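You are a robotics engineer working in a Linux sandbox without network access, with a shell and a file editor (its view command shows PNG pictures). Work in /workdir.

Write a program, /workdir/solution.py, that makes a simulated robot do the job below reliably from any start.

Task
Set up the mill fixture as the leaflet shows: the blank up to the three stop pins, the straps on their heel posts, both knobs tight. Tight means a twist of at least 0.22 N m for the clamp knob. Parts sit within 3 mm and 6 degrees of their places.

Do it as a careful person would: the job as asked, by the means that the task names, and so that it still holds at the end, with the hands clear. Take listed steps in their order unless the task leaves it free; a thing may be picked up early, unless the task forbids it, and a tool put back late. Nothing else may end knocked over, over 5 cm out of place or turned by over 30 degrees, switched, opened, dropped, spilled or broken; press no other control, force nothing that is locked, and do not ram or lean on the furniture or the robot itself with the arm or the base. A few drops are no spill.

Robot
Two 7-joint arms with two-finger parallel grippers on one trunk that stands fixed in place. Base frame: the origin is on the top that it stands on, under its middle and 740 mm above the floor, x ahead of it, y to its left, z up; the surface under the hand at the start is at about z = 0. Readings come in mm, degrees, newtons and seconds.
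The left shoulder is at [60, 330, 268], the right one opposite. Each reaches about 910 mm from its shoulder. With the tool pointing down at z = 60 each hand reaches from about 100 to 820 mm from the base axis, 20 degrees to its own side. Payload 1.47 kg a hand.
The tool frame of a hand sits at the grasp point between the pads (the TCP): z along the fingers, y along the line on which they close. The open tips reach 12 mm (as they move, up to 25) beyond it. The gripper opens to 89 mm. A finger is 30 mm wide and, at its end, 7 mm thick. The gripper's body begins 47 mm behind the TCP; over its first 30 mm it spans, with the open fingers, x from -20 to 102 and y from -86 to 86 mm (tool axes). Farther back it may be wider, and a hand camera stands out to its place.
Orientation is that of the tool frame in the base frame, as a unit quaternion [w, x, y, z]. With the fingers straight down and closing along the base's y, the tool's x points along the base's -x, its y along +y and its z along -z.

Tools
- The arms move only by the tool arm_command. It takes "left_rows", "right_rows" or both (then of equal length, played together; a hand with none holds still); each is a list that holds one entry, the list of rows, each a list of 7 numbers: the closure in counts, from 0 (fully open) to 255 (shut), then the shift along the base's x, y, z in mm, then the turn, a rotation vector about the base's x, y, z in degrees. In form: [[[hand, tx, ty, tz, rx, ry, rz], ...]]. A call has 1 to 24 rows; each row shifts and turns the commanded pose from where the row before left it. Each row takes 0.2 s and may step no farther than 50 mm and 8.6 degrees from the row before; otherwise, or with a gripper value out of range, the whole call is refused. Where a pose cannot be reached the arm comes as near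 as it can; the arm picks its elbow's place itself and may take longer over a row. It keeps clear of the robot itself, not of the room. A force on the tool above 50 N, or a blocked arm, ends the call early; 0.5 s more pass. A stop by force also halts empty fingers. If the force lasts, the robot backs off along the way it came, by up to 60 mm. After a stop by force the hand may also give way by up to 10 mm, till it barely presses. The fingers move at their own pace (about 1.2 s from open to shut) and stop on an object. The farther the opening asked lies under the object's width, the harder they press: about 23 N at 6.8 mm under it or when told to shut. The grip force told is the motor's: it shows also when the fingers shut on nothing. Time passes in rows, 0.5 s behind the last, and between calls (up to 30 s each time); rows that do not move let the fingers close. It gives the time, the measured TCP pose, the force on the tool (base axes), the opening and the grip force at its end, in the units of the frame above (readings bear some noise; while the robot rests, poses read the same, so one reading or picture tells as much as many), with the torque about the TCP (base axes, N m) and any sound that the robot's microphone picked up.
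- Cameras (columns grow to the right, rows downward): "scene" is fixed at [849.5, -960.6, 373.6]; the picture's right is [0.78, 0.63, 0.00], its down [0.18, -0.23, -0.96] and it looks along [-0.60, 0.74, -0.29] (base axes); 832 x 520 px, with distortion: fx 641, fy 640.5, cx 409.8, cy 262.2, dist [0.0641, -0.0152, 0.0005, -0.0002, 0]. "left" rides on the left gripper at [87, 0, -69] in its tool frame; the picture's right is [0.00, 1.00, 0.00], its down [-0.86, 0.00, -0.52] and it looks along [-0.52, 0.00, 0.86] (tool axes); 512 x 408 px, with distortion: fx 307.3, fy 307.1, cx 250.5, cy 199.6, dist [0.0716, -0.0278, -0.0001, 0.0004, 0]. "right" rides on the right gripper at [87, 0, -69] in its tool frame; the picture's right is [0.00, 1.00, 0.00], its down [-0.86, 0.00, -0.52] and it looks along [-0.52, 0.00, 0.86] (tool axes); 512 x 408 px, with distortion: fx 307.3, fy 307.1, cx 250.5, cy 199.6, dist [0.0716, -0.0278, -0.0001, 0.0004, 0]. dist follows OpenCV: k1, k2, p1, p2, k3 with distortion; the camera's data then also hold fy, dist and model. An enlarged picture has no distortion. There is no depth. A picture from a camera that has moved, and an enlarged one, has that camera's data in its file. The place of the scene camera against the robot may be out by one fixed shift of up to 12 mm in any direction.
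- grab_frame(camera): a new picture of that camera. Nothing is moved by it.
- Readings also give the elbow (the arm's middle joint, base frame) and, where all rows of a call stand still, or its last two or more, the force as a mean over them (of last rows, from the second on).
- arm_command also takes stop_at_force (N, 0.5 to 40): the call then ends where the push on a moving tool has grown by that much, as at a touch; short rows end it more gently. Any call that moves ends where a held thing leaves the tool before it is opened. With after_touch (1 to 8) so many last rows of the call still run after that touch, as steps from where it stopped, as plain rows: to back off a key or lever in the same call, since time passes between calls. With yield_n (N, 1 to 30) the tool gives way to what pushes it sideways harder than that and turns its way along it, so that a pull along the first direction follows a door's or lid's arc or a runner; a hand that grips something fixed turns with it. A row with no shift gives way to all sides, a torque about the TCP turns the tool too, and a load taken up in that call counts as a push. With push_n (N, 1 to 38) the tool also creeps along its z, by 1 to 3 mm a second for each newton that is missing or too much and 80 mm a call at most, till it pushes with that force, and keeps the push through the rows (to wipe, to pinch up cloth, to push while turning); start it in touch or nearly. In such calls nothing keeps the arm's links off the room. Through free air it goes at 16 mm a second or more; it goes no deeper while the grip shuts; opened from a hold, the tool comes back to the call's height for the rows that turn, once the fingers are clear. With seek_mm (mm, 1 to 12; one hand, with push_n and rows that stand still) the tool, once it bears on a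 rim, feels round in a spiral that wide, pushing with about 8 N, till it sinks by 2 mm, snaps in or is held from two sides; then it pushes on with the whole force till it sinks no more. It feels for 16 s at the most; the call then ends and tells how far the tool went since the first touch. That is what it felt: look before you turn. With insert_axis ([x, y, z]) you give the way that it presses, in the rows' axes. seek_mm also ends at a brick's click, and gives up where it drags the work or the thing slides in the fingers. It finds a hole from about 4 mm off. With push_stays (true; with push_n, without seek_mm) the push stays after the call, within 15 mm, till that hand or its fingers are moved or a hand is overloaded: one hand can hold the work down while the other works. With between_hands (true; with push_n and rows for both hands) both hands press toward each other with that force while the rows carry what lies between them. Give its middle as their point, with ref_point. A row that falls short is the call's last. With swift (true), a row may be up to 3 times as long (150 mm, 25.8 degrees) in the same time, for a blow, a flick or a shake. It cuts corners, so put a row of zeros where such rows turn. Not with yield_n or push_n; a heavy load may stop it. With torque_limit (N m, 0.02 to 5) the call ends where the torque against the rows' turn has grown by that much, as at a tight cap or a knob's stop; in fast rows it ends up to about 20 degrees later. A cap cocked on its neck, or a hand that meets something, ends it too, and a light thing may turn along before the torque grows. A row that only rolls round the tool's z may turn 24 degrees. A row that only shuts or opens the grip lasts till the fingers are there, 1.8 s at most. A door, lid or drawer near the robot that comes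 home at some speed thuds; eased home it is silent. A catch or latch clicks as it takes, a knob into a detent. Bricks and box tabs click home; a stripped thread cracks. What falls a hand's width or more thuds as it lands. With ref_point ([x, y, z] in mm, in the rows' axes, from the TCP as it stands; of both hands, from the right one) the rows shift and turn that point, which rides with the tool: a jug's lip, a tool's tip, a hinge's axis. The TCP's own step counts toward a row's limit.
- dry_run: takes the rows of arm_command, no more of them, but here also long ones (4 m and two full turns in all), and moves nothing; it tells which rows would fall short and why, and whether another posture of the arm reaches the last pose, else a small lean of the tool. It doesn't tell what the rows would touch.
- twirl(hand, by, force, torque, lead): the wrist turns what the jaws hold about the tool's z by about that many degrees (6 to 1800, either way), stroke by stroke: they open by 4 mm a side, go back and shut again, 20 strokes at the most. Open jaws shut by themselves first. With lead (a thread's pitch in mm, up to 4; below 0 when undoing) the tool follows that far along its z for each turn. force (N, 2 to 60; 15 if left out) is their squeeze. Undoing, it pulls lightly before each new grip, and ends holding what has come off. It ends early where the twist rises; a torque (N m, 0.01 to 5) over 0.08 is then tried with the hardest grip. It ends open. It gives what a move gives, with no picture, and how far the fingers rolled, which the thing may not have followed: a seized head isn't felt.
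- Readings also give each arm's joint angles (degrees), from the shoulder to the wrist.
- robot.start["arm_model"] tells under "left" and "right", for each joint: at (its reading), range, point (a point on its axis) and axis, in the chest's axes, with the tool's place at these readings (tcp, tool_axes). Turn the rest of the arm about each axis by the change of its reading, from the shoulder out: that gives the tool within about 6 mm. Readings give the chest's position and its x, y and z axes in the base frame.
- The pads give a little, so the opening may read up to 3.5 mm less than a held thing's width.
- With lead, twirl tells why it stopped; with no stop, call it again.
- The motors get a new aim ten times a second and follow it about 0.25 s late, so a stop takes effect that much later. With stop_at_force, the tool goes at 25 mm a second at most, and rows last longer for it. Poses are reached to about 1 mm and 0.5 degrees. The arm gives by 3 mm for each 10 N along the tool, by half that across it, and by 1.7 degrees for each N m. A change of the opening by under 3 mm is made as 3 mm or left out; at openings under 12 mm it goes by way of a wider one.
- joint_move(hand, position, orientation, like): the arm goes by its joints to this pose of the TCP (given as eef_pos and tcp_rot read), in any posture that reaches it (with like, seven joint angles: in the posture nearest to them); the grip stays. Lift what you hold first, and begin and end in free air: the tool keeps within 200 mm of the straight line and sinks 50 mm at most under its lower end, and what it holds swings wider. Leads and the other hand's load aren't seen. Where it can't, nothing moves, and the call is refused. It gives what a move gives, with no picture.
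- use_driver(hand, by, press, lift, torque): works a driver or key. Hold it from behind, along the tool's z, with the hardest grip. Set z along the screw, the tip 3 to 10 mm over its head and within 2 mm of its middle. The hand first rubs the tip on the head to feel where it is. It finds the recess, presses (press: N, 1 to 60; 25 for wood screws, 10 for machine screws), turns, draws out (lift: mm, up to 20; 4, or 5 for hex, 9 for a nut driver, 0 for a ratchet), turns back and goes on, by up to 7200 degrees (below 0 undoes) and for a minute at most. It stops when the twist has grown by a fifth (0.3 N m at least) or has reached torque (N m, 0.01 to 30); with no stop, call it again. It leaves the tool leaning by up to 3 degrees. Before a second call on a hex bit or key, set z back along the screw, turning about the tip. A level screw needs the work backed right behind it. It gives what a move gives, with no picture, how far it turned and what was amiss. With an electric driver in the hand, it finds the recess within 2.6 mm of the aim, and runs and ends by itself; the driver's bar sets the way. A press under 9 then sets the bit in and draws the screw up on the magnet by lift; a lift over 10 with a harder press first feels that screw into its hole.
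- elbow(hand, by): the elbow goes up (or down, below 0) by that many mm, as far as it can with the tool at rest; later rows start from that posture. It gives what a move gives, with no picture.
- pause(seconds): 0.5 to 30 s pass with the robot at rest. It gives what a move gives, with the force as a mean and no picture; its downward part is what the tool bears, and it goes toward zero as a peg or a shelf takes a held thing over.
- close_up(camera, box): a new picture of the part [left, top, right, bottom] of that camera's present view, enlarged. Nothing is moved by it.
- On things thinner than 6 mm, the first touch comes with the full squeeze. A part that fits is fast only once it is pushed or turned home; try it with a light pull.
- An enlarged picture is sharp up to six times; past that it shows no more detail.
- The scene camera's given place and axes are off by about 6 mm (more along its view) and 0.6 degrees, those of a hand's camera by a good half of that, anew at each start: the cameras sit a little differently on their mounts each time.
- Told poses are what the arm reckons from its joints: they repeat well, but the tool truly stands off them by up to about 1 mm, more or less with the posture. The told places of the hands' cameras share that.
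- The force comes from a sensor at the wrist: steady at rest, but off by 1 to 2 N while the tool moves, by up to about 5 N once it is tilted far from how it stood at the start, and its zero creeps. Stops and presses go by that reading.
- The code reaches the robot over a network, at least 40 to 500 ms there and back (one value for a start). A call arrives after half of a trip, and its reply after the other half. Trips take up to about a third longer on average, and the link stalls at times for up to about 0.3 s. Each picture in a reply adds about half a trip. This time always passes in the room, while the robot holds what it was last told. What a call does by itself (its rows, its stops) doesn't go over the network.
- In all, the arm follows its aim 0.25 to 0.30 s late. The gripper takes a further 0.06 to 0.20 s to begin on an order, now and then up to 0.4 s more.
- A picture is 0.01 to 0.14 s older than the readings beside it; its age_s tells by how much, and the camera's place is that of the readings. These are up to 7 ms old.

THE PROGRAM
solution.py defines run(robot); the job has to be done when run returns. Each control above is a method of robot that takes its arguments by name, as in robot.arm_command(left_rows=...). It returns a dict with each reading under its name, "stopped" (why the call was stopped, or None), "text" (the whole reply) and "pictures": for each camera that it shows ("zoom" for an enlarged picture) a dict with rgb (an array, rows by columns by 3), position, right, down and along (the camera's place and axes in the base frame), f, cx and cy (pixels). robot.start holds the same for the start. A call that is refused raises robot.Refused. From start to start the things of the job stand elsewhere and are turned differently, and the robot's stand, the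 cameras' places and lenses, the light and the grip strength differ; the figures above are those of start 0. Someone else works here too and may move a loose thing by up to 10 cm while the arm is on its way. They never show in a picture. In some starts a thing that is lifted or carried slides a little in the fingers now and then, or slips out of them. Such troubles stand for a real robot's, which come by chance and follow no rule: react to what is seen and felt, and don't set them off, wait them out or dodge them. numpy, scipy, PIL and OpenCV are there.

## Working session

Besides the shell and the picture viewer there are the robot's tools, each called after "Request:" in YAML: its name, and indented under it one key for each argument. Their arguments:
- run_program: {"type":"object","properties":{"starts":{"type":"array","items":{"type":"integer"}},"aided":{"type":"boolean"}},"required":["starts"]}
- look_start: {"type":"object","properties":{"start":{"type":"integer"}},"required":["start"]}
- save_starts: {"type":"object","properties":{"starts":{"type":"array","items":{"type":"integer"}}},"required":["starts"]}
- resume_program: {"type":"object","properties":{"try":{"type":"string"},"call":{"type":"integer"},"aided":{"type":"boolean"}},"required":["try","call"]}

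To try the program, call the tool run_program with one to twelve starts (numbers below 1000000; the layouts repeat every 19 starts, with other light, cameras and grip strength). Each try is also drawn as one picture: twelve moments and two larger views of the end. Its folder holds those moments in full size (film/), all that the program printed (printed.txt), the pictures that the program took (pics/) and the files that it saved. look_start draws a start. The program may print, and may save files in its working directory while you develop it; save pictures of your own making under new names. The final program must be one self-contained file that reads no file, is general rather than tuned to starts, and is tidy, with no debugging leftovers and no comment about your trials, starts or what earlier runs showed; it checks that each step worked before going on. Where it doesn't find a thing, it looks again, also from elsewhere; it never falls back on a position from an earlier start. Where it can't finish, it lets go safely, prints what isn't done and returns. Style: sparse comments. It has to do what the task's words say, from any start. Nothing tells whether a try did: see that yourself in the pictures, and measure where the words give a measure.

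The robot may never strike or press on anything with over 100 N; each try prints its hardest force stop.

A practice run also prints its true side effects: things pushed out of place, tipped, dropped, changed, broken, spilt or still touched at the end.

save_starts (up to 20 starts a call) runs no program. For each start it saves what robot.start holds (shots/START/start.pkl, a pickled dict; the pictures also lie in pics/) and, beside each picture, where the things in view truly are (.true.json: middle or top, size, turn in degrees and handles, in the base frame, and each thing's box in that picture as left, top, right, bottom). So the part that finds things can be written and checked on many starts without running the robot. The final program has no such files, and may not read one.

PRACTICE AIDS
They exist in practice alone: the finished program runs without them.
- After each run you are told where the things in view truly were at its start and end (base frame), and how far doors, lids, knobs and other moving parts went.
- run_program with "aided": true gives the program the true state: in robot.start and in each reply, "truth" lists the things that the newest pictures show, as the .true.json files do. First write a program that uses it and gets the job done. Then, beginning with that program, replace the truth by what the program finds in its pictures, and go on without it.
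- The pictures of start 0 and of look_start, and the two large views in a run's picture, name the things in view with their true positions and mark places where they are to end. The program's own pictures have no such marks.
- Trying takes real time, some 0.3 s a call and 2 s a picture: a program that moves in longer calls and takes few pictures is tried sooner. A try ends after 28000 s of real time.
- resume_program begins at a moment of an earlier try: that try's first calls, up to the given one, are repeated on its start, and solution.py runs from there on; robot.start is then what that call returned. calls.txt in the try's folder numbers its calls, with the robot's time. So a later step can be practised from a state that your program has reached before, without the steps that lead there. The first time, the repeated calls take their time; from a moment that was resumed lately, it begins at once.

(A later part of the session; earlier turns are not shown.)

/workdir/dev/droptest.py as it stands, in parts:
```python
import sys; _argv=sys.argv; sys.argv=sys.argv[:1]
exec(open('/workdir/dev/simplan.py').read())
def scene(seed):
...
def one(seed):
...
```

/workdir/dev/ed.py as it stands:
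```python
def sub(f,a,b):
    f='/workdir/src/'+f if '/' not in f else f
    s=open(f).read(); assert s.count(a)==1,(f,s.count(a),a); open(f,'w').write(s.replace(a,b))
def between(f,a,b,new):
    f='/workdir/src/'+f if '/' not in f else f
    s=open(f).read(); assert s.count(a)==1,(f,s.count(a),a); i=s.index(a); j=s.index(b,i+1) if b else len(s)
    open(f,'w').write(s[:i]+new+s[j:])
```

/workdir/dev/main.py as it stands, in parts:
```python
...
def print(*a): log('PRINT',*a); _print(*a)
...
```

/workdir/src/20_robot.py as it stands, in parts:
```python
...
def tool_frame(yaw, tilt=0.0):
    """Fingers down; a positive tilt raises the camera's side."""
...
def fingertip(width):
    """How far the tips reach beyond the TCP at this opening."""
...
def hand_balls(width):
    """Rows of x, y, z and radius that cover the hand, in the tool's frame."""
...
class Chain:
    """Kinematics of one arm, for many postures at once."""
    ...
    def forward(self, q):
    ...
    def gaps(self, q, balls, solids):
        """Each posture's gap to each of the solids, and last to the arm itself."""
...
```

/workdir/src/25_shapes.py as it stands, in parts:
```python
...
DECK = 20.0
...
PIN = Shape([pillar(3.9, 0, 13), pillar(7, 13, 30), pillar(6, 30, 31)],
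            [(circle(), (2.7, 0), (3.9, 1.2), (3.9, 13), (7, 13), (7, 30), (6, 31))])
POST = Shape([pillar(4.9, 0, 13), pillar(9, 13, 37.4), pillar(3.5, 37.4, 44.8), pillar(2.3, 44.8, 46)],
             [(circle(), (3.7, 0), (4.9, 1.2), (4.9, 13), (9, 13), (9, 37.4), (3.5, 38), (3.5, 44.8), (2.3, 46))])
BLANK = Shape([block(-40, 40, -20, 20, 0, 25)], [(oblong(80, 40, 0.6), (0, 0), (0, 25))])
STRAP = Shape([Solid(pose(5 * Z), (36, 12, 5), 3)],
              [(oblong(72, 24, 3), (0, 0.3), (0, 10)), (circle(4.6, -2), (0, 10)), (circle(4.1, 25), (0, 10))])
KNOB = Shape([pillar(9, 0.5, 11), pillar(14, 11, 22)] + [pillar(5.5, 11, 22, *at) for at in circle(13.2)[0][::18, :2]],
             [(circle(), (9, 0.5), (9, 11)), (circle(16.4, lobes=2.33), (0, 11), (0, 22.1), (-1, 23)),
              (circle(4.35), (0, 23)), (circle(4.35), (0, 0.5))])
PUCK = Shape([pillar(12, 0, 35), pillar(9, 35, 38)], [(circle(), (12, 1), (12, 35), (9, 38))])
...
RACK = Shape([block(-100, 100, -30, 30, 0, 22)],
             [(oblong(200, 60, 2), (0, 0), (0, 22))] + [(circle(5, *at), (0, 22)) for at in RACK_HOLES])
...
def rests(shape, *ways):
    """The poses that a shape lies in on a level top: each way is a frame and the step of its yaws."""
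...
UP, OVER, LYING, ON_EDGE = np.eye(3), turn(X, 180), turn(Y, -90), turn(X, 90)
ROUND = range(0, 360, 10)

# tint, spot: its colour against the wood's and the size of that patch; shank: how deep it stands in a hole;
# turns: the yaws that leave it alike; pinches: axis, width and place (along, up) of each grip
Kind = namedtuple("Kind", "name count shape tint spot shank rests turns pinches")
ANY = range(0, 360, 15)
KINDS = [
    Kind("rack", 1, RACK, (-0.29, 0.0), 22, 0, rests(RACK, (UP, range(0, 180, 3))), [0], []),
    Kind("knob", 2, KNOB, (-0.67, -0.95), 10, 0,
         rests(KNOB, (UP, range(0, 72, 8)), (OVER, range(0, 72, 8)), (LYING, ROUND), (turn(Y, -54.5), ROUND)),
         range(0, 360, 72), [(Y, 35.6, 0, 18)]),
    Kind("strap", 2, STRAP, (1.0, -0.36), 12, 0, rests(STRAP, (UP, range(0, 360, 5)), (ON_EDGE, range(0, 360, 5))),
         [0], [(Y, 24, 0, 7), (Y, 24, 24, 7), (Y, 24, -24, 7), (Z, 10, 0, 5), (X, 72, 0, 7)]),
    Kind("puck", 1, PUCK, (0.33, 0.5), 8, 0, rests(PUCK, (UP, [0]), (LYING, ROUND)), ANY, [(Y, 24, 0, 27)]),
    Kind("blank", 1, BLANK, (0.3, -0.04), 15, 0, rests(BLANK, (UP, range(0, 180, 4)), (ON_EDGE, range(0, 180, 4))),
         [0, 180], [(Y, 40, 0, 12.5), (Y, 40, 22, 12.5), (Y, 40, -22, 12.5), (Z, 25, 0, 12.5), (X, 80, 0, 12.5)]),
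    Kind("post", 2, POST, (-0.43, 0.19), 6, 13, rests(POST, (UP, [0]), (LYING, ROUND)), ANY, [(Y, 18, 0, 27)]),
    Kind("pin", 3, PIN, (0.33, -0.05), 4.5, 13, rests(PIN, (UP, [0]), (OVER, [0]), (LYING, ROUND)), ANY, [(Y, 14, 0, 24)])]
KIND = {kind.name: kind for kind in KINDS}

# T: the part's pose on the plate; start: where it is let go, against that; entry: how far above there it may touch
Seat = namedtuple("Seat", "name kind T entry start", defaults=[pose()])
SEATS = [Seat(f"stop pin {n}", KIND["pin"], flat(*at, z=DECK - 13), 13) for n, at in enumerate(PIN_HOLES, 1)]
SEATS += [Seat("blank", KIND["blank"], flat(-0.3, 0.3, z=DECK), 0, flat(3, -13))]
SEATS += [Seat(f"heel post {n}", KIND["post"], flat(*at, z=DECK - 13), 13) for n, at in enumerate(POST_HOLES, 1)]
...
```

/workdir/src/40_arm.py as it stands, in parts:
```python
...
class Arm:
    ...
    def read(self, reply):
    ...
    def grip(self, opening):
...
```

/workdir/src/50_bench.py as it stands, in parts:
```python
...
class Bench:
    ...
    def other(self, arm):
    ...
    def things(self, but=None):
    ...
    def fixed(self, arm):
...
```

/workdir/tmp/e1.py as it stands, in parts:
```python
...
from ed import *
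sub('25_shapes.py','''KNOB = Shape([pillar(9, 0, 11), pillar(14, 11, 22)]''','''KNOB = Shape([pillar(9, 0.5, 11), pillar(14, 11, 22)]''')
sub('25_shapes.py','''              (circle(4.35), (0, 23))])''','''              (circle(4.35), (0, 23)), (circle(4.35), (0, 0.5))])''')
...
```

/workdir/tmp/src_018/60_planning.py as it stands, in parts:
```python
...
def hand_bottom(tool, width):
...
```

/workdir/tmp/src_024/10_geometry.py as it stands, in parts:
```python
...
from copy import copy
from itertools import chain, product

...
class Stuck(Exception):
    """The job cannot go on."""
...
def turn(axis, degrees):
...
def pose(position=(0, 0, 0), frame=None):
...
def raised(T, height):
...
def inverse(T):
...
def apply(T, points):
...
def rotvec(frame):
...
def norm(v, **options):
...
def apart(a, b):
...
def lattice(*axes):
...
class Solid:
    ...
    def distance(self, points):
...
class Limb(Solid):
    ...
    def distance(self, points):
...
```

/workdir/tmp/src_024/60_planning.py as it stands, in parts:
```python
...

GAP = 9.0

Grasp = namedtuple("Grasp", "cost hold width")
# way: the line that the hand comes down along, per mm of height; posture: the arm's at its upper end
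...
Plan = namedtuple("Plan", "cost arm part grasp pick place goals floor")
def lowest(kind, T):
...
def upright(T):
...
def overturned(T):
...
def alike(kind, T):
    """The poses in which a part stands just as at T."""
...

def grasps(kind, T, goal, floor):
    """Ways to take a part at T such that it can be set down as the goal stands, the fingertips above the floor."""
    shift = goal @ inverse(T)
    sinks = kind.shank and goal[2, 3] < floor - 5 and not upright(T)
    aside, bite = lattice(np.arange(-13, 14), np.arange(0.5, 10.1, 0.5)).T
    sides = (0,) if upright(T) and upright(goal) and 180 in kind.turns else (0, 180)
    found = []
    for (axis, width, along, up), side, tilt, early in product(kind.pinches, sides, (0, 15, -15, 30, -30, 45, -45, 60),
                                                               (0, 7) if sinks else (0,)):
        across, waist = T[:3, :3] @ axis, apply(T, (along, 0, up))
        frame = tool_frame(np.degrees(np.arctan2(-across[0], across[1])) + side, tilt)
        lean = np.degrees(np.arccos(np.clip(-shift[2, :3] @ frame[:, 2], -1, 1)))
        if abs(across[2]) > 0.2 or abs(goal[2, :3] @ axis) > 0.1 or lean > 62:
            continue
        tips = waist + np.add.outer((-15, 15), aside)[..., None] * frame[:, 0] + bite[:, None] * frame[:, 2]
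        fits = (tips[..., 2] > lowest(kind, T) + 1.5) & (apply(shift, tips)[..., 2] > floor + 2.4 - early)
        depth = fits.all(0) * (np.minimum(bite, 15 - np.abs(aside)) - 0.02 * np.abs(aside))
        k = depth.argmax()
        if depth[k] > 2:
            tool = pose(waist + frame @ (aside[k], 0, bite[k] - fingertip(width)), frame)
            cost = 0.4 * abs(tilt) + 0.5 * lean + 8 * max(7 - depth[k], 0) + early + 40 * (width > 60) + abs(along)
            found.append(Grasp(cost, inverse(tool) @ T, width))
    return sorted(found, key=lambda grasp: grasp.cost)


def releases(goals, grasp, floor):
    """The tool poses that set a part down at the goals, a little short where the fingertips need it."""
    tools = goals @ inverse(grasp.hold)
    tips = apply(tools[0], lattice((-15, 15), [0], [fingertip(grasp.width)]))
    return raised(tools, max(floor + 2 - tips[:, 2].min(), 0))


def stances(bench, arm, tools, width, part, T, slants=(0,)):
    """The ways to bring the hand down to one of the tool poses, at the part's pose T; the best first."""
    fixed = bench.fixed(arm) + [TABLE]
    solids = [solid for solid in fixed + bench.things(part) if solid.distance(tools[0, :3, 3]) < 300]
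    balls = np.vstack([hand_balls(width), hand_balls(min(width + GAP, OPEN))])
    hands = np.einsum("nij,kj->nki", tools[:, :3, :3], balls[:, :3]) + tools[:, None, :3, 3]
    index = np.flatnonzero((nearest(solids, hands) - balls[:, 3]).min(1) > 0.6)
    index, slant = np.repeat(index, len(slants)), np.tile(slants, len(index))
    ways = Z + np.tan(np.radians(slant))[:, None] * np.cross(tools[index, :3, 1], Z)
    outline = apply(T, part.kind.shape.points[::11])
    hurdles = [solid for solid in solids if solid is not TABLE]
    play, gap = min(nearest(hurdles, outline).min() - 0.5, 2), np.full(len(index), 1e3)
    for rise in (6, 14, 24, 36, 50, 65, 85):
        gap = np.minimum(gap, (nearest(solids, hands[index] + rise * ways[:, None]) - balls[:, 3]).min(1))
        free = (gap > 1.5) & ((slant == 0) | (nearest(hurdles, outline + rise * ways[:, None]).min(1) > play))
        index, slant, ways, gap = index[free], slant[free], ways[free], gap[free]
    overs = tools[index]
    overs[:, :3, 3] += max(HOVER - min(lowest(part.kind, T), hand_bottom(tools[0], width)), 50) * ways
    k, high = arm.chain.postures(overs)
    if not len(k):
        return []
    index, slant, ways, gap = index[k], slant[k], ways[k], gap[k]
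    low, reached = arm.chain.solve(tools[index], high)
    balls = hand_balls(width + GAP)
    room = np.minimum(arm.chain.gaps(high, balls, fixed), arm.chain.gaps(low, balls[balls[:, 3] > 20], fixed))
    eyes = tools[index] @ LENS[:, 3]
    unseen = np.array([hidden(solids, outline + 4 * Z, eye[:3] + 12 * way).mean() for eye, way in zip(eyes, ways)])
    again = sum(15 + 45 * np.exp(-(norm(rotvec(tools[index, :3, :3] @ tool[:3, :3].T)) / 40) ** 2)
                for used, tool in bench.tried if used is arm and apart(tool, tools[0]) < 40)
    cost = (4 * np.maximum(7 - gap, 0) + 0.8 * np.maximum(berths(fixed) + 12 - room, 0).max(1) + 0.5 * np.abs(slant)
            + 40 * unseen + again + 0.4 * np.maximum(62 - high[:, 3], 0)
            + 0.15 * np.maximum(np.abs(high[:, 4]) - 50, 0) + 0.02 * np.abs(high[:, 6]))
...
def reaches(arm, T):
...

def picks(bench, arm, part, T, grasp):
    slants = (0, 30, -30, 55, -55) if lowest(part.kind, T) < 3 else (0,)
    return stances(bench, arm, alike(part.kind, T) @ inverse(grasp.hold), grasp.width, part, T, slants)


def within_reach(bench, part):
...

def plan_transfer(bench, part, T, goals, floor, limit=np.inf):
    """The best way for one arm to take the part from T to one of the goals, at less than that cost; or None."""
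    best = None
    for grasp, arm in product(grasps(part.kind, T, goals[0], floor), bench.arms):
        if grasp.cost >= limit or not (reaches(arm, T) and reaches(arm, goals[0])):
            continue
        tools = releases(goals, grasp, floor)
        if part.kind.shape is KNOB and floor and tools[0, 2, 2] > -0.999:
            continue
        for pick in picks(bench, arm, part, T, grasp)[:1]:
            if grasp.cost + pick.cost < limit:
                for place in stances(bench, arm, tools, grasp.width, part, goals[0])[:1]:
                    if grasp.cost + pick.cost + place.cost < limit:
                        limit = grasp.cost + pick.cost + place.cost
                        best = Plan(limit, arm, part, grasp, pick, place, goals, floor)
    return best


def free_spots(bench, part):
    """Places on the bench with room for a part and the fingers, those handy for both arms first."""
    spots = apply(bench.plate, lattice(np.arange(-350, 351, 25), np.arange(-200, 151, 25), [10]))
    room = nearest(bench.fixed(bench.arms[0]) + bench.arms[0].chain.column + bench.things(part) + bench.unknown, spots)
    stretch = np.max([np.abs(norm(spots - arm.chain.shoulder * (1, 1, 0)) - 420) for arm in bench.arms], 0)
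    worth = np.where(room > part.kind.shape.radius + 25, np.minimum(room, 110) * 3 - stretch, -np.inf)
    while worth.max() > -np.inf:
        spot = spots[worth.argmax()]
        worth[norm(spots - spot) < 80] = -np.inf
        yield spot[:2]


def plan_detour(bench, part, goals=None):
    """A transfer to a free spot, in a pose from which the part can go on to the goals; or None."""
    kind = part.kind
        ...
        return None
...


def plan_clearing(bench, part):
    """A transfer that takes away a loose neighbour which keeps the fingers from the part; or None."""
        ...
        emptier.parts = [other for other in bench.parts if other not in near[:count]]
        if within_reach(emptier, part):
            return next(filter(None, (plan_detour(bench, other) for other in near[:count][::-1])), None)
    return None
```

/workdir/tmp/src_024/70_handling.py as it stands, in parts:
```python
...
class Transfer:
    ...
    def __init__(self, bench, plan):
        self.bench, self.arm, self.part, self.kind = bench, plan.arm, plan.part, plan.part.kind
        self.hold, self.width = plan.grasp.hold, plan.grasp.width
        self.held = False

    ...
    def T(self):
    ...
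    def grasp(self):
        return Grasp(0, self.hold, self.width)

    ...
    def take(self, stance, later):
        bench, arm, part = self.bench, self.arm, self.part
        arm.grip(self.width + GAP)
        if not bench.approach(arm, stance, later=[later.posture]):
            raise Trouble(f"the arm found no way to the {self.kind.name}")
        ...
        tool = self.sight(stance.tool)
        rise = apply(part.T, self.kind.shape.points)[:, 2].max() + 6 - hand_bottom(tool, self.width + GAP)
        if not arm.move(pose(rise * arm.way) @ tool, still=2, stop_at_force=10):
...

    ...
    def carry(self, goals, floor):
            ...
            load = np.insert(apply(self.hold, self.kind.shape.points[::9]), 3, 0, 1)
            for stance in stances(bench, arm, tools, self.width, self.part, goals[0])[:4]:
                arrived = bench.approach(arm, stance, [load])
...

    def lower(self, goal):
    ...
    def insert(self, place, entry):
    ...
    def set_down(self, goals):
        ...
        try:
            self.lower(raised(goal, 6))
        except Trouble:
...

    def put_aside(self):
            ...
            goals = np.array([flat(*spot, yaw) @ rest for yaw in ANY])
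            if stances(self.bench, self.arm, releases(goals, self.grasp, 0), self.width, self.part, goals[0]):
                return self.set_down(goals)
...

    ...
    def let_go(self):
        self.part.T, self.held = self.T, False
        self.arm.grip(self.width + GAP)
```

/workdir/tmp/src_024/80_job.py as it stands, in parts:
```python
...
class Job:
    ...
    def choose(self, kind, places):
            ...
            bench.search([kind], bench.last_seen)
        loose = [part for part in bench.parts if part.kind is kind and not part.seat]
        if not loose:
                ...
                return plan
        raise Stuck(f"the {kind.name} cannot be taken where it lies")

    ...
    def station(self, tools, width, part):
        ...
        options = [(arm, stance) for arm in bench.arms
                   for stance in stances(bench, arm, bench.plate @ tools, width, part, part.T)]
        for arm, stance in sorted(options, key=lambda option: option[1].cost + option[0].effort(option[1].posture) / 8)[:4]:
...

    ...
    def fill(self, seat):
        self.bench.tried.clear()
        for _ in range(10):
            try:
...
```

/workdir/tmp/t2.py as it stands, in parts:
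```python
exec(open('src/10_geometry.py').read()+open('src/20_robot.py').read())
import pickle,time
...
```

```bash
cd /workdir; cat > tmp/e2.py <<'E'
import sys; sys.path.insert(0,'/workdir/dev')
from ed import *
P='60_planning.py'
between('25_shapes.py','# tint, spot: its colour','KIND = {','''# tint, spot: its colour against the wood's and the size of that patch; shank: how deep it stands in a hole;
# turns: the yaws that leave it alike; pinches: axis, width, place (along, up) and awkwardness of each grip
Kind = namedtuple("Kind", "name count shape tint spot shank rests turns pinches")
ANY = range(0, 360, 15)
KINDS = [
    Kind("rack", 1, RACK, (-0.29, 0.0), 22, 0, rests(RACK, (UP, range(0, 180, 3))), [0], []),
    Kind("knob", 2, KNOB, (-0.67, -0.95), 10, 0,
         rests(KNOB, (UP, range(0, 72, 8)), (OVER, range(0, 72, 8)), (LYING, ROUND), (turn(Y, -54.5), ROUND)),
         range(0, 360, 72), [(Y, 35.6, 0, 18, 0), (Y, 35.6, 0, 14, 30), (Z, 22.5, 0, 11.7, 30)]),
    Kind("strap", 2, STRAP, (1.0, -0.36), 12, 0, rests(STRAP, (UP, range(0, 360, 5)), (ON_EDGE, range(0, 360, 5))), [0],
         [(Y, 24, 0, 7, 0), (Y, 24, 24, 7, 24), (Y, 24, -24, 7, 24), (Z, 10, 0, 5, 0), (Z, 10, 24, 5, 24),
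          (Z, 10, -24, 5, 24), (X, 72, 0, 7, 40)]),
    Kind("puck", 1, PUCK, (0.33, 0.5), 8, 0, rests(PUCK, (UP, [0]), (LYING, ROUND)), ANY,
         [(Y, 24, 0, 27, 0), (Y, 24, 0, 33, 40), (Y, 24, 0, 4, 40), (Z, 38, 0, 19, 30)]),
    Kind("blank", 1, BLANK, (0.3, -0.04), 15, 0, rests(BLANK, (UP, range(0, 180, 4)), (ON_EDGE, range(0, 180, 4))), [0, 180],
         [(Y, 40, 0, 12.5, 0), (Y, 40, 22, 12.5, 22), (Y, 40, -22, 12.5, 22), (Z, 25, 0, 12.5, 0), (Z, 25, 22, 12.5, 22),
          (Z, 25, -22, 12.5, 22), (X, 80, 0, 12.5, 40)]),
    Kind("post", 2, POST, (-0.43, 0.19), 6, 13, rests(POST, (UP, [0]), (LYING, ROUND)), ANY,
         [(Y, 18, 0, 27, 0), (Y, 18, 0, 35, 40), (Y, 18, 0, 15, 40), (Z, 46, 0, 23, 30)]),
    Kind("pin", 3, PIN, (0.33, -0.05), 4.5, 13, rests(PIN, (UP, [0]), (OVER, [0]), (LYING, ROUND)), ANY,
         [(Y, 14, 0, 24, 0), (Y, 14, 0, 28, 40), (Y, 14, 0, 15, 40), (Z, 31, 0, 15.5, 30)])]
''')
sub(P,'''GAP = 9.0

Grasp = namedtuple("Grasp", "cost hold width")''','''GAP, TIGHT_GAP = 9.0, 3.5

# hold: the part's pose in the tool's frame; width, span: the opening on the part, and on the way to it
Grasp = namedtuple("Grasp", "cost hold width span")''')
between(P,'def grasps(','def releases(','''def grasps(kind, T, goal, floor):
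    """Ways to take a part at T such that it can be set down as the goal stands, the fingertips above the floor."""
    shift = goal @ inverse(T)
    may_drop = shift[2, 2] < 0.9 and (kind.shank and goal[2, 3] < floor - 5 or kind.shape in (STRAP, BLANK) and not floor)
    aside, bite = lattice(np.arange(-13, 14), np.arange(0.5, 10.1, 0.5)).T
    sides = (0,) if upright(T) and upright(goal) and 180 in kind.turns else (0, 180)
    found = []
    for (axis, width, along, up, awkward), side, tilt, early in product(
            kind.pinches, sides, (0, 15, -15, 30, -30, 45, -45, 60), (0, 7) if may_drop else (0,)):
        across, waist = T[:3, :3] @ axis, apply(T, (along, 0, up))
        frame = tool_frame(np.degrees(np.arctan2(-across[0], across[1])) + side, tilt)
        lean = np.degrees(np.arccos(np.clip(-shift[2, :3] @ frame[:, 2], -1, 1)))
        if abs(across[2]) > 0.2 or abs(goal[2, :3] @ axis) > 0.1 or lean > 62:
            continue
        tips = waist + np.add.outer((-15, 15), aside)[..., None] * frame[:, 0] + bite[:, None] * frame[:, 2]
        fits = (tips[..., 2] > lowest(kind, T) + 1.5) & (apply(shift, tips)[..., 2] > floor + 2.4 - early)
        depth = fits.all(0) * (np.minimum(bite, 15 - np.abs(aside)) - 0.02 * np.abs(aside))
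        for k in {(depth * where).argmax() for where in (1, aside > 11, aside < -11)}:
            if depth[k] > 2:
                tool = pose(waist + frame @ (aside[k], 0, bite[k] - fingertip(width)), frame)
                cost = (0.4 * abs(tilt) + 0.5 * lean + 8 * max(7 - depth[k], 0) + early + awkward
                        + 25 * (depth[k] < depth.max()))
                found += [Grasp(cost + extra, inverse(tool) @ T, width, min(width + gap, OPEN))
                          for gap, extra in ((GAP, 0), (TIGHT_GAP, 45))]
    return sorted(found, key=lambda grasp: grasp.cost)


''')
sub(P,'def stances(bench, arm, tools, width, part, T, slants=(0,)):','def stances(bench, arm, tools, grasp, part, T, slants=(0,)):')
sub(P,'np.vstack([hand_balls(width), hand_balls(min(width + GAP, OPEN))])','np.vstack([hand_balls(grasp.width), hand_balls(grasp.span)])')
sub(P,'hand_bottom(tools[0], width))','hand_bottom(tools[0], grasp.width))')
sub(P,'balls = hand_balls(width + GAP)','balls = hand_balls(grasp.span)')
between(P,'def picks(','def plan_transfer(','''class Reach:
    """The ways for the hands to a part at a pose, each worked out only once."""

    def __init__(self, bench, part, T):
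        self.bench, self.part, self.T, self.known = bench, part, T, {}

    def pick(self, arm, grasp):
        key = arm, grasp.span, tuple(grasp.hold.round(2).ravel() + 0.0)
        if key not in self.known:
            kind = self.part.kind
            slants = (0, 30, -30, 55, -55) if lowest(kind, self.T) < 3 else (0,)
            tools = alike(kind, self.T) @ inverse(grasp.hold)
            self.known[key] = stances(self.bench, arm, tools, grasp, self.part, self.T, slants)[:1]
        return self.known[key]

    def exists(self):
        return any(self.pick(arm, grasp) for grasp in grasps(self.part.kind, self.T, self.T, lowest(self.part.kind, self.T) - 1)
                   for arm in self.bench.arms if reaches(arm, self.T))


''')
between(P,'def plan_transfer(','def free_spots(','''    def plan(self, goals, floor, limit=np.inf):
        """The best way for one arm to take the part to one of the goals, at less than that cost; or None."""
        part, best = self.part, None
        for grasp, arm in product(grasps(part.kind, self.T, goals[0], floor), self.bench.arms):
            if grasp.cost >= limit or not (reaches(arm, self.T) and reaches(arm, goals[0])):
                continue
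            tools = releases(goals, grasp, floor)
            if part.kind.shape is KNOB and floor and tools[0, 2, 2] > -0.999:
                continue
            for pick in self.pick(arm, grasp):
                if grasp.cost + pick.cost < limit:
                    for place in stances(self.bench, arm, tools, grasp, part, goals[0])[:1]:
                        if grasp.cost + pick.cost + place.cost < limit:
                            limit = grasp.cost + pick.cost + place.cost
                            best = Plan(limit, arm, part, grasp, pick, place, goals, floor)
        return best


''')
sub(P,'''reaches(arm, self.T))


    def plan(''','''reaches(arm, self.T))

    def plan(''')
between(P,'def plan_detour(','def plan_clearing(','''def staged(kind, frame, spot):
    """The poses in which a part, resting that way, may be left on a spot."""
    yaws = [0] if upright(frame) and len(kind.turns) > 4 else range(0, 360, 45)
    return [pose((*spot, 0)) @ rest for rest in rests(kind.shape, (frame, yaws))]


def plan_detour(reach, goals=None):
    """A transfer to a free spot, in a pose from which the part can go on to the goals or be stood up; or None."""
    bench, part, kind, now = reach.bench, reach.part, reach.part.kind, reach.T[:3, :3]
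    frames = [LYING, now] if overturned(now) else [now] if upright(now) else [UP, now]

    def onward(stage, spot):
        if goals is None:
            return 0
        ahead = Reach(bench, part, stage)
        plan = ahead.plan(goals, DECK, 150)
        if plan:
            return plan.cost
        return 150 if kind.shank == 0 and not upright(stage) and any(
            ahead.plan(alike(kind, stood), 0, 180) for stood in staged(kind, UP, spot)) else None

    def options(spot):
        for stage in chain(*(staged(kind, frame, spot) for frame in frames)):
            if apart(stage, part.T) > 20 or norm(rotvec(stage[:3, :3] @ now.T)) > 20:
                plan = reach.plan(alike(kind, stage), 0)
                more = plan and (200 if overturned(stage) else onward(stage, spot))
                if more is not None:
                    yield plan._replace(cost=plan.cost + more)

    if not reach.exists():
        return None
    plans = (plan for spot in islice(free_spots(bench, part), 8) for plan in islice(options(spot), 1))
    return min(islice(plans, 3), key=lambda plan: plan.cost, default=None)


''')
sub(P,'''        if within_reach(emptier, part):
            return next(filter(None, (plan_detour(bench, other) for other in near[:count][::-1])), None)''','''        if Reach(emptier, part, part.T).exists():
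            return next(filter(None, (plan_detour(Reach(bench, other, other.T)) for other in near[:count][::-1])), None)''')
sub('10_geometry.py','import chain, product','import chain, islice, product')
H='70_handling.py'
sub(H,'self.hold, self.width = plan.grasp.hold, plan.grasp.width','_, self.hold, self.width, self.span = plan.grasp')
sub(H,'Grasp(0, self.hold, self.width)','Grasp(0, self.hold, self.width, self.span)')
sub(H,'''        arm.grip(self.width + GAP)
        if not bench''','''        arm.grip(self.span)
        if not bench''')
sub(H,'hand_bottom(tool, self.width + GAP)','hand_bottom(tool, self.span)')
sub(H,'stances(bench, arm, tools, self.width, self.part','stances(bench, arm, tools, self.grasp, self.part')
sub(H,'releases(goals, self.grasp, 0), self.width,','releases(goals, self.grasp, 0), self.grasp,')
sub(H,'self.arm.grip(self.width + GAP)','self.arm.grip(self.span)')
J='80_job.py'
between(J,'''        loose = [part for part in bench.parts if part.kind is kind''','''        raise Stuck(f"the {kind.name} cannot be taken''','''        loose = [Reach(bench, part, part.T) for part in bench.parts if part.kind is kind and not part.seat]
        if not loose:
            raise Stuck(f"no {kind.name} was found")
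        goals = bench.plate @ places
        plans = list(filter(None, (reach.plan(goals, DECK, 170) for reach in loose)))
        if plans:
            return min(plans, key=lambda plan: plan.cost)
        for plan in chain((plan_detour(reach, goals) for reach in loose), (reach.plan(goals, DECK) for reach in loose),
                          (plan_clearing(bench, reach.part) for reach in loose)):
            if plan:
                return plan
''')
sub(J,'bench.plate @ tools, width, part, part.T)]','bench.plate @ tools, Grasp(0, None, width, width + GAP), part, part.T)]')
sub(J,'for _ in range(10):','for _ in range(16):')
E
python3 tmp/e2.py; sed -n '/^def rests/,/^UP/p' src/25_shapes.py; cd tmp; (timeout 500 python3 ../dev/droptest.py "0,2,13,14,15,17,18,22,23,24,29,31" > d0.txt 2>&1 &  timeout 500 python3 ../dev/droptest.py "1,34,37,42,43,45,46,47,48,50,56,57" > d1.txt 2>&1; wait); cat d0.txt d1.txt | cut -c1-230
```

```text
def rests(shape, *ways):
    """The poses that a shape lies in on a level top: each way is a frame and the step of its yaws."""
    poses = []
    for frame, yaws in ways:
        middle, lowest = frame @ shape.middle, 0.0 if frame is UP else (shape.points @ frame[2]).min()
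        poses += [spin(Z, yaw) @ pose((-middle[0], -middle[1], -lowest), frame) for yaw in yaws]
    return poses


UP, OVER, LYING, ON_EDGE = np.eye(3), turn(X, 180), turn(Y, -90), turn(X, 90)
0 ok knob 2 <514.2 -404.1 7.0 y-31.4 z(-0.69 0.42 0.58)> free near [120, 60, 10] 1 t17 5 knob:aside216; knob:aside38; knob:1
2 ok knob 2 <272.3 28.1 16.1 y-97.7 z(0.13 0.99 0.00)> free near [120, 60, 10] 46 t12 11 knob:aside151; knob:aside73; knob:2
13 FAIL knob 2 <210.9 -181.6 23.0 y-67.1 z(-0.00 -0.00 -1.00)> free near [120, 60, 10] 93 t256 2 knob:aside234; knob:aside252; knob:aside237; knob:aside252; knob:aside276; knob:aside287; knob:aside293; knob:aside291; knob:aside305
14 FAIL stop pin 2 <177.2 -46.3 7.0 y-162.6 z(0.95 0.30 0.00)> touch near [120, 60, 10] 1 t14 99 the pin cannot be taken where it lies
15 ok height puck <299.3 154.6 12.0 y168.2 z(0.98 -0.20 0.00)> touch near [120, 60, 10] 0 t11 19 puck:aside137; puck:134
1 ok heel post 2 <280.6 163.7 29.1 y152.4 z(0.89 -0.46 0.00)> top20 near [120, 60, 10] 1 t16 11 post:aside133; post:93
34 ok stop pin 1 <261.8 190.6 27.2 y-76.1 z(-0.24 0.97 0.00)> top20 near [120, 60, 10] 2 t11 74 pin:aside215; pin:133
37 ok stop pin 2 <412.7 262.2 7.0 y-44.9 z(-0.71 0.71 0.00)> along near [120, 60, 10] 0 t14 11 pin:aside218; pin:131
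42 FAIL stop pin 1 <582.9 275.1 7.0 y-8.8 z(-0.99 0.15 0.00)> touch near [100, 30, 11] 1 t6 99 the pin cannot be taken where it lies
43 ok heel post 2 <282.6 40.8 9.0 y-45.1 z(-0.71 0.71 0.00)> along near [100, 30, 11] 1 t25 15 post:aside189; post:114
45 ok height puck <715.8 374.7 12.0 y44.4 z(-0.71 -0.70 0.00)> along near [100, 30, 11] 1 t8 25 puck:aside239; puck:154
46 ok heel post 2 <687.9 355.4 9.0 y30.6 z(-0.86 -0.51 0.00)> touch near [100, 30, 11] 0 t11 20 post:aside216; post:101
47 ok stop pin 2 <397.1 149.4 26.9 y-74.5 z(-0.27 0.96 0.00)> top20 near [7, 7, 8] 1 t7 26 pin:aside189; pin:116
48 ok stop pin 2 <306.7 161.2 26.8 y-49.3 z(-0.65 0.76 0.00)> top20 near [120, 60, 10] 2 t49 31 pin:aside131; stop pin 2: the arm found no way to the pin; pin:aside191; stop pin 2: the arm found no way to the pin; pin:aside246; pi
50 FAIL knob 1 <127.4 60.2 23.0 y-38.8 z(-0.00 -0.00 -1.00)> free near [78, 32, 20] 79 t168 24 knob:aside237; knob:aside234; knob:aside235; knob:aside235; knob:aside252; knob:aside268; knob:aside268; knob:aside269; knob:aside284; 
56 ok heel post 1 <492.6 87.4 9.0 y-61.1 z(-0.48 0.88 0.00)> along near [9, 9, 12] 7 t18 24 post:aside145; post:101
57 ok stop pin 1 <204.4 -90.6 7.0 y56.3 z(-0.55 -0.83 0.00)> touch near [7, 7, 8] -0 t22 5 pin:aside181; pin:114
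```

```bash
cd /workdir; cat > tmp/dbg4.py <<'E'
import sys; A=sys.argv[1:]; sys.argv=['x']
exec(open('/workdir/dev/droptest.py').read())
r,job,b,seat,p,where=scene(int(A[0])); _b.print(where,fmt(p))
goal={'same':p.T,'lying':staged(p.kind,LYING,(250,0))[0],'up':staged(p.kind,UP,(250,0))[0]}[A[1]]
solids=b.fixed(b.arms[0])+[TABLE]+b.things(p); out=[]
for g in grasps(p.kind,p.T,goal,0):
    tool=p.T@inverse(g.hold)
    balls = np.vstack([hand_balls(g.width), hand_balls(g.span)])
    d=np.array([s.distance(apply(tool,balls[:,:3]))-balls[:,3] for s in solids])
    i,j=np.unravel_index(d.argmin(),d.shape)
    out.append((d.min(),g,tool,i,j,balls[j]))
for m,g,tool,i,j,ball in sorted(out,key=lambda o:-o[0])[:int(A[2])]:
    st=[Reach(b,p,p.T).pick(a,g) for a in b.arms] if m>.6 else []
    _b.print('%.0f'%g.cost,g.width,g.span,fmt(tool),'gap %.1f'%m,solids[i].half.round(),ball.round(),[[('%.0f'%s.cost,s.posture.round().tolist()) for s in x[:2]] for x in st])
E
cd tmp; python3 dbg4.py 13 lying 12; python3 dbg4.py 14 same 6; python3 dbg4.py 42 same 6; cat d0.txt d1.txt | grep -E "^(48|17|18)"
```

```text
free near [120, 60, 10] 93 knob<210.9 -181.6 23.0 y-67.1 z(-0.00 -0.00 -1.00)>
touch near [120, 60, 10] 1 pin<177.2 -46.3 7.0 y-162.6 z(0.95 0.30 0.00)>
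134 31 34.5 <188.4 -30.2 28.6 y107.4 z(0.00 -0.00 -1.00)> gap -0.1 [120.  60.  10.] [-15.  24.  24.   0.] []
134 31 34.5 <188.4 -30.2 28.6 y-72.6 z(-0.00 0.00 -1.00)> gap -0.1 [120.  60.  10.] [ 15. -24.  24.   0.] []
89 31 40.0 <188.4 -30.2 28.6 y107.4 z(0.00 -0.00 -1.00)> gap -1.4 [120.  60.  10.] [-15.  27.  24.   0.] []
89 31 40.0 <188.4 -30.2 28.6 y-72.6 z(-0.00 0.00 -1.00)> gap -1.4 [120.  60.  10.] [ 15. -27.  24.   0.] []
147 31 34.5 <190.2 -36.0 31.0 y107.4 z(-0.08 0.25 -0.97)> gap -1.5 [120.  60.  10.] [-15.  24.  15.   0.] []
147 31 34.5 <190.2 -36.0 31.0 y-72.6 z(-0.08 0.25 -0.97)> gap -1.5 [120.  60.  10.] [ 15. -24.  15.   0.] []
touch near [100, 30, 11] 1 pin<582.9 275.1 7.0 y-8.8 z(-0.99 0.15 0.00)>
134 31 34.5 <565.7 265.6 28.6 y-98.8 z(0.00 0.00 -1.00)> gap -0.8 [120.  60.  10.] [ 8. 24. 24.  0.] []
134 31 34.5 <565.7 265.6 28.6 y81.2 z(-0.00 -0.00 -1.00)> gap -0.8 [120.  60.  10.] [ -8. -24.  24.   0.] []
147 31 34.5 <566.6 271.5 31.0 y-98.8 z(-0.04 -0.26 -0.97)> gap -2.4 [100.  30.  11.] [-11. -22.   3.   6.] []
147 31 34.5 <566.6 271.5 31.0 y81.2 z(-0.04 -0.26 -0.97)> gap -2.4 [100.  30.  11.] [11. 22.  3.  6.] []
144 14 17.5 <556.2 279.2 29.0 y171.2 z(0.00 -0.00 -1.00)> gap -2.5 [100.  30.  11.] [-11.  15.   3.   6.] []
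144 14 17.5 <556.2 279.2 29.0 y-8.8 z(-0.00 0.00 -1.00)> gap -2.5 [100.  30.  11.] [ 11. -15.   3.   6.] []
48 ok stop pin 2 <306.7 161.2 26.8 y-49.3 z(-0.65 0.76 0.00)> top20 near [120, 60, 10] 2 t49 31 pin:aside131; stop pin 2: the arm found no way to the pin; pin:aside191; stop pin 2: the arm found no way to the pin; pin:aside246; pin:15
```

```bash
cd /workdir; python3 - <<'E'
import sys; sys.path.insert(0,'/workdir/dev')
from ed import *
sub('25_shapes.py','(Y, 35.6, 0, 14, 30)','(Y, 35.6, 4, 13, 20)')
sub('60_planning.py','frames = [LYING, now] if overturned(now)','frames = [LYING] if overturned(now)')
sub('60_planning.py','more = plan and (200 if overturned(stage) else onward(stage, spot))','more = plan and onward(stage, spot)')
E
cat > tmp/dbg5.py <<'E'
import sys; A=sys.argv[1:]; sys.argv=['x']
exec(open('/workdir/dev/droptest.py').read())
_r=Chain.route
def route(s,a,g,balls,solids):
    p=_r(s,a,g,balls,solids)
    if p is None:
        e=s.gaps(np.array([a,g]),balls,solids)
        _b.print('noroute',a.round(),g.round(),[(round(x.min()),int(x.argmin()),solids[x.argmin()].half.round().tolist() if x.argmin()<len(solids) else 'own') for x in e],len(solids),s.forward(g)[0][0][:3,3].round())
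    return p
Chain.route=route
one(int(A[0]))
E
cd tmp; (python3 dbg5.py 48 > d0.txt; timeout 400 python3 ../dev/droptest.py "17,18,22,23,24" >> d0.txt 2>&1 ) &  timeout 500 python3 ../dev/droptest.py "13,50,29,31,28,32,41" > d1.txt 2>&1; wait; cat d0.txt d1.txt | cut -c1-260
```

```text
noroute [  0. -50.   0. 132.   0.  98.   0.] [ 81.  47.  -0.  69. -33.  96. -44.] [(46, 7, [2000.0, 910.0, 642.0]), (6, 27, [31.0, 91.0, 67.0])] 28 [286. 185. 138.]
noroute [  0. -50.   0. 132.   0.  98.   0.] [ 81.  47.  -0.  69. -33.  96. -44.] [(46, 7, [2000.0, 910.0, 642.0]), (6, 27, [31.0, 91.0, 67.0])] 28 [286. 185. 138.]
noroute [  0. -50.   0. 132.   0.  98.   0.] [ 81.  47.  -0.  69. -33.  96. -44.] [(46, 7, [2000.0, 910.0, 642.0]), (6, 27, [31.0, 91.0, 67.0])] 28 [286. 185. 138.]
noroute [  0. -50.   0. 132.   0.  98.   0.] [ 81.  47.  -0.  69. -33.  96. -44.] [(46, 7, [2000.0, 910.0, 642.0]), (6, 27, [31.0, 91.0, 67.0])] 28 [286. 185. 138.]
48 ok stop pin 2 <306.7 161.2 26.8 y-49.3 z(-0.65 0.76 0.00)> top20 near [120, 60, 10] 2 t37 31 pin:aside131; stop pin 2: the arm found no way to the pin; pin:aside191; stop pin 2: the arm found no way to the pin; pin:aside246; pin:15
17 FAIL knob 1 <117.2 49.3 23.0 y138.9 z(0.00 0.00 -1.00)> free near [120, 60, 10] 15 t273 3 knob:aside294; knob 1: the knob cannot be brought to its place; knob:aside240; knob 1: the knob cannot be brought to its place; knob:aside253; knob 1: the knob cannot 
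18 ok knob 2 <366.8 267.1 16.1 y-95.0 z(0.09 1.00 0.00)> touch near [120, 60, 10] 1 t10 27 knob:aside225; knob:aside58; knob:1
22 ok knob 1 <235.3 337.6 16.1 y-4.4 z(-1.00 0.08 0.00)> free near [74, 74, 85] 77 t8 18 knob:aside171; knob:aside70; knob:1
23 ok stop pin 1 <550.0 193.0 7.0 y149.5 z(0.86 -0.51 0.00)> free near [210, 151, 4] 2 t12 16 pin:aside197; pin:121
24 ok heel post 1 <427.2 -127.4 9.0 y134.8 z(0.70 -0.71 0.00)> along near [120, 60, 10] 4 t11 18 post:aside227; post:101
13 FAIL knob 2 <210.9 -181.6 23.0 y-67.1 z(-0.00 -0.00 -1.00)> free near [120, 60, 10] 93 t289 15 knob:aside237; knob 2: the knob cannot be brought to its place; knob:aside237; knob 2: the knob cannot be brought to its place; knob:aside261; knob 2: the knob ca
50 ok knob 1 <127.4 60.2 23.0 y-38.8 z(-0.00 -0.00 -1.00)> free near [78, 32, 20] 79 t14 15 knob:aside240; knob:aside65; knob:1
29 ok height puck <230.2 129.8 12.0 y-76.3 z(-0.24 0.97 0.00)> touch near [120, 60, 10] 0 t17 30 puck:aside151; puck:32
31 FAIL strap 1 <213.4 -73.8 12.0 y14.3 z(0.25 -0.97 0.00)> free near [36, 12, 5] 86 t75 99 the strap cannot be taken where it lies
28 FAIL strap 2 <283.5 164.1 31.9 y79.9 z(0.98 -0.18 0.00)> top20 near [120, 60, 10] 2 t84 99 the strap cannot be taken where it lies
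32 ok knob 2 <188.1 -6.0 35.5 y-164.7 z(0.96 0.26 0.00)> top19 near [120, 60, 10] 2 t15 19 knob:aside224; knob:aside65; knob:16
```

```bash
cd /workdir; python3 - <<'E'
import sys; sys.path.insert(0,'/workdir/dev')
from ed import *
sub('70_handling.py','''        arm.grip(self.span)
        if not bench''','''        part.T = alike(self.kind, part.T)[stance.index]
        arm.grip(self.span)
        if not bench''')
E
cd tmp; python3 dbg4.py 31 up 10; timeout 500 python3 ../dev/droptest.py "13,17" | cut -c1-250
```

```text
free near [36, 12, 5] 86 strap<213.4 -73.8 12.0 y14.3 z(0.25 -0.97 0.00)>
13 ok knob 2 <210.9 -181.6 23.0 y-67.1 z(-0.00 -0.00 -1.00)> free near [120, 60, 10] 93 t9 40 knob:aside237; knob:aside78; knob:16
17 ok knob 1 <117.2 49.3 23.0 y138.9 z(0.00 0.00 -1.00)> free near [120, 60, 10] 15 t25 32 knob:aside294; knob:aside85; knob 1: the arm found no way to the knob; knob:aside119; knob:1
```

```bash
cd /workdir; python3 - <<'E'
import sys; sys.path.insert(0,'/workdir/dev')
from ed import *
P='60_planning.py'
sub(P,'''    may_drop = shift[2, 2] < 0.9 and (kind.shank and goal[2, 3] < floor - 5 or kind.shape in (STRAP, BLANK) and not floor)
''','''    drop = 7 if kind.shank and goal[2, 3] < floor - 5 else 13 if kind.shape in (STRAP, BLANK) and not floor else 0
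''')
sub(P,'(0, 7) if may_drop else (0,)):','{0, drop * (shift[2, 2] < 0.9)}):')
sub('70_handling.py','self.lower(raised(goal, 6))','self.lower(raised(releases(goal[None], self.grasp, 0)[0] @ self.hold, 6))')
E
cd tmp; python3 dbg4.py 31 up 4; (timeout 3000 python3 ../dev/droptest.py "range(0,80)" > d0.txt 2>&1 &  timeout 3000 python3 ../dev/droptest.py "range(80,160)" > d1.txt 2>&1; wait); cat d0.txt d1.txt | awk '{print $2}' | sort | uniq -c; cat d0.txt d1.txt | grep -v " ok " | cut -c1-230; echo; cat d0.txt d1.txt | grep " ok " | grep -E "cannot|no way" | cut -c1-250
```

```text
free near [36, 12, 5] 86 strap<213.4 -73.8 12.0 y14.3 z(0.25 -0.97 0.00)>
151 72 81.0 <216.8 -87.3 29.8 y104.3 z(-0.21 0.84 -0.50)> gap 7.9 [2000. 2000.  250.] [-15. -43.  18.   0.] [[], [('39', [20.0, 17.0, -4.0, 163.0, -88.0, -61.0, 0.0])]]
196 72 75.5 <216.8 -87.3 29.8 y104.3 z(-0.21 0.84 -0.50)> gap 7.9 [2000. 2000.  250.] [-15. -43.  18.   0.] [[], [('39', [20.0, 17.0, -4.0, 163.0, -88.0, -61.0, 0.0])]]
114 72 81.0 <216.6 -86.3 25.0 y104.3 z(-0.17 0.69 -0.71)> gap 1.7 [2000. 2000.  250.] [-15. -43.  18.   0.] [[], [('10', [12.0, 3.0, -4.0, 160.0, -112.0, -49.0, 23.0])]]
159 72 75.5 <216.6 -86.3 25.0 y104.3 z(-0.17 0.69 -0.71)> gap 1.7 [2000. 2000.  250.] [-15. -43.  18.   0.] [[], [('10', [12.0, 3.0, -4.0, 160.0, -112.0, -49.0, 23.0])]]
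      5 FAIL
    155 ok
14 FAIL stop pin 2 <177.2 -46.3 7.0 y-162.6 z(0.95 0.30 0.00)> touch near [120, 60, 10] 1 t14 99 the pin cannot be taken where it lies
42 FAIL stop pin 1 <582.9 275.1 7.0 y-8.8 z(-0.99 0.15 0.00)> touch near [100, 30, 11] 1 t4 99 the pin cannot be taken where it lies
51 FAIL heel post 1 <151.6 358.6 9.0 y78.0 z(-0.21 -0.98 0.00)> touch near [74, 74, 85] 1 t18 99 the post cannot be taken where it lies
64 FAIL heel post 2 <507.3 287.0 28.9 y30.4 z(-0.86 -0.51 0.00)> top20 near [4, 4, 23] 1 t5 99 the post cannot be taken where it lies
135 FAIL heel post 2 <142.9 307.8 9.0 y-89.6 z(-0.01 1.00 0.00)> along near [74, 74, 85] 1 t10 99 the post cannot be taken where it lies

17 ok knob 1 <117.2 49.3 23.0 y138.9 z(0.00 0.00 -1.00)> free near [120, 60, 10] 15 t25 32 knob:aside294; knob:aside85; knob 1: the arm found no way to the knob; knob:aside119; knob:1
48 ok stop pin 2 <306.7 161.2 26.8 y-49.3 z(-0.65 0.76 0.00)> top20 near [120, 60, 10] 2 t32 31 pin:aside131; stop pin 2: the arm found no way to the pin; pin:aside191; stop pin 2: the arm found no way to the pin; pin:aside246; pin:15
```

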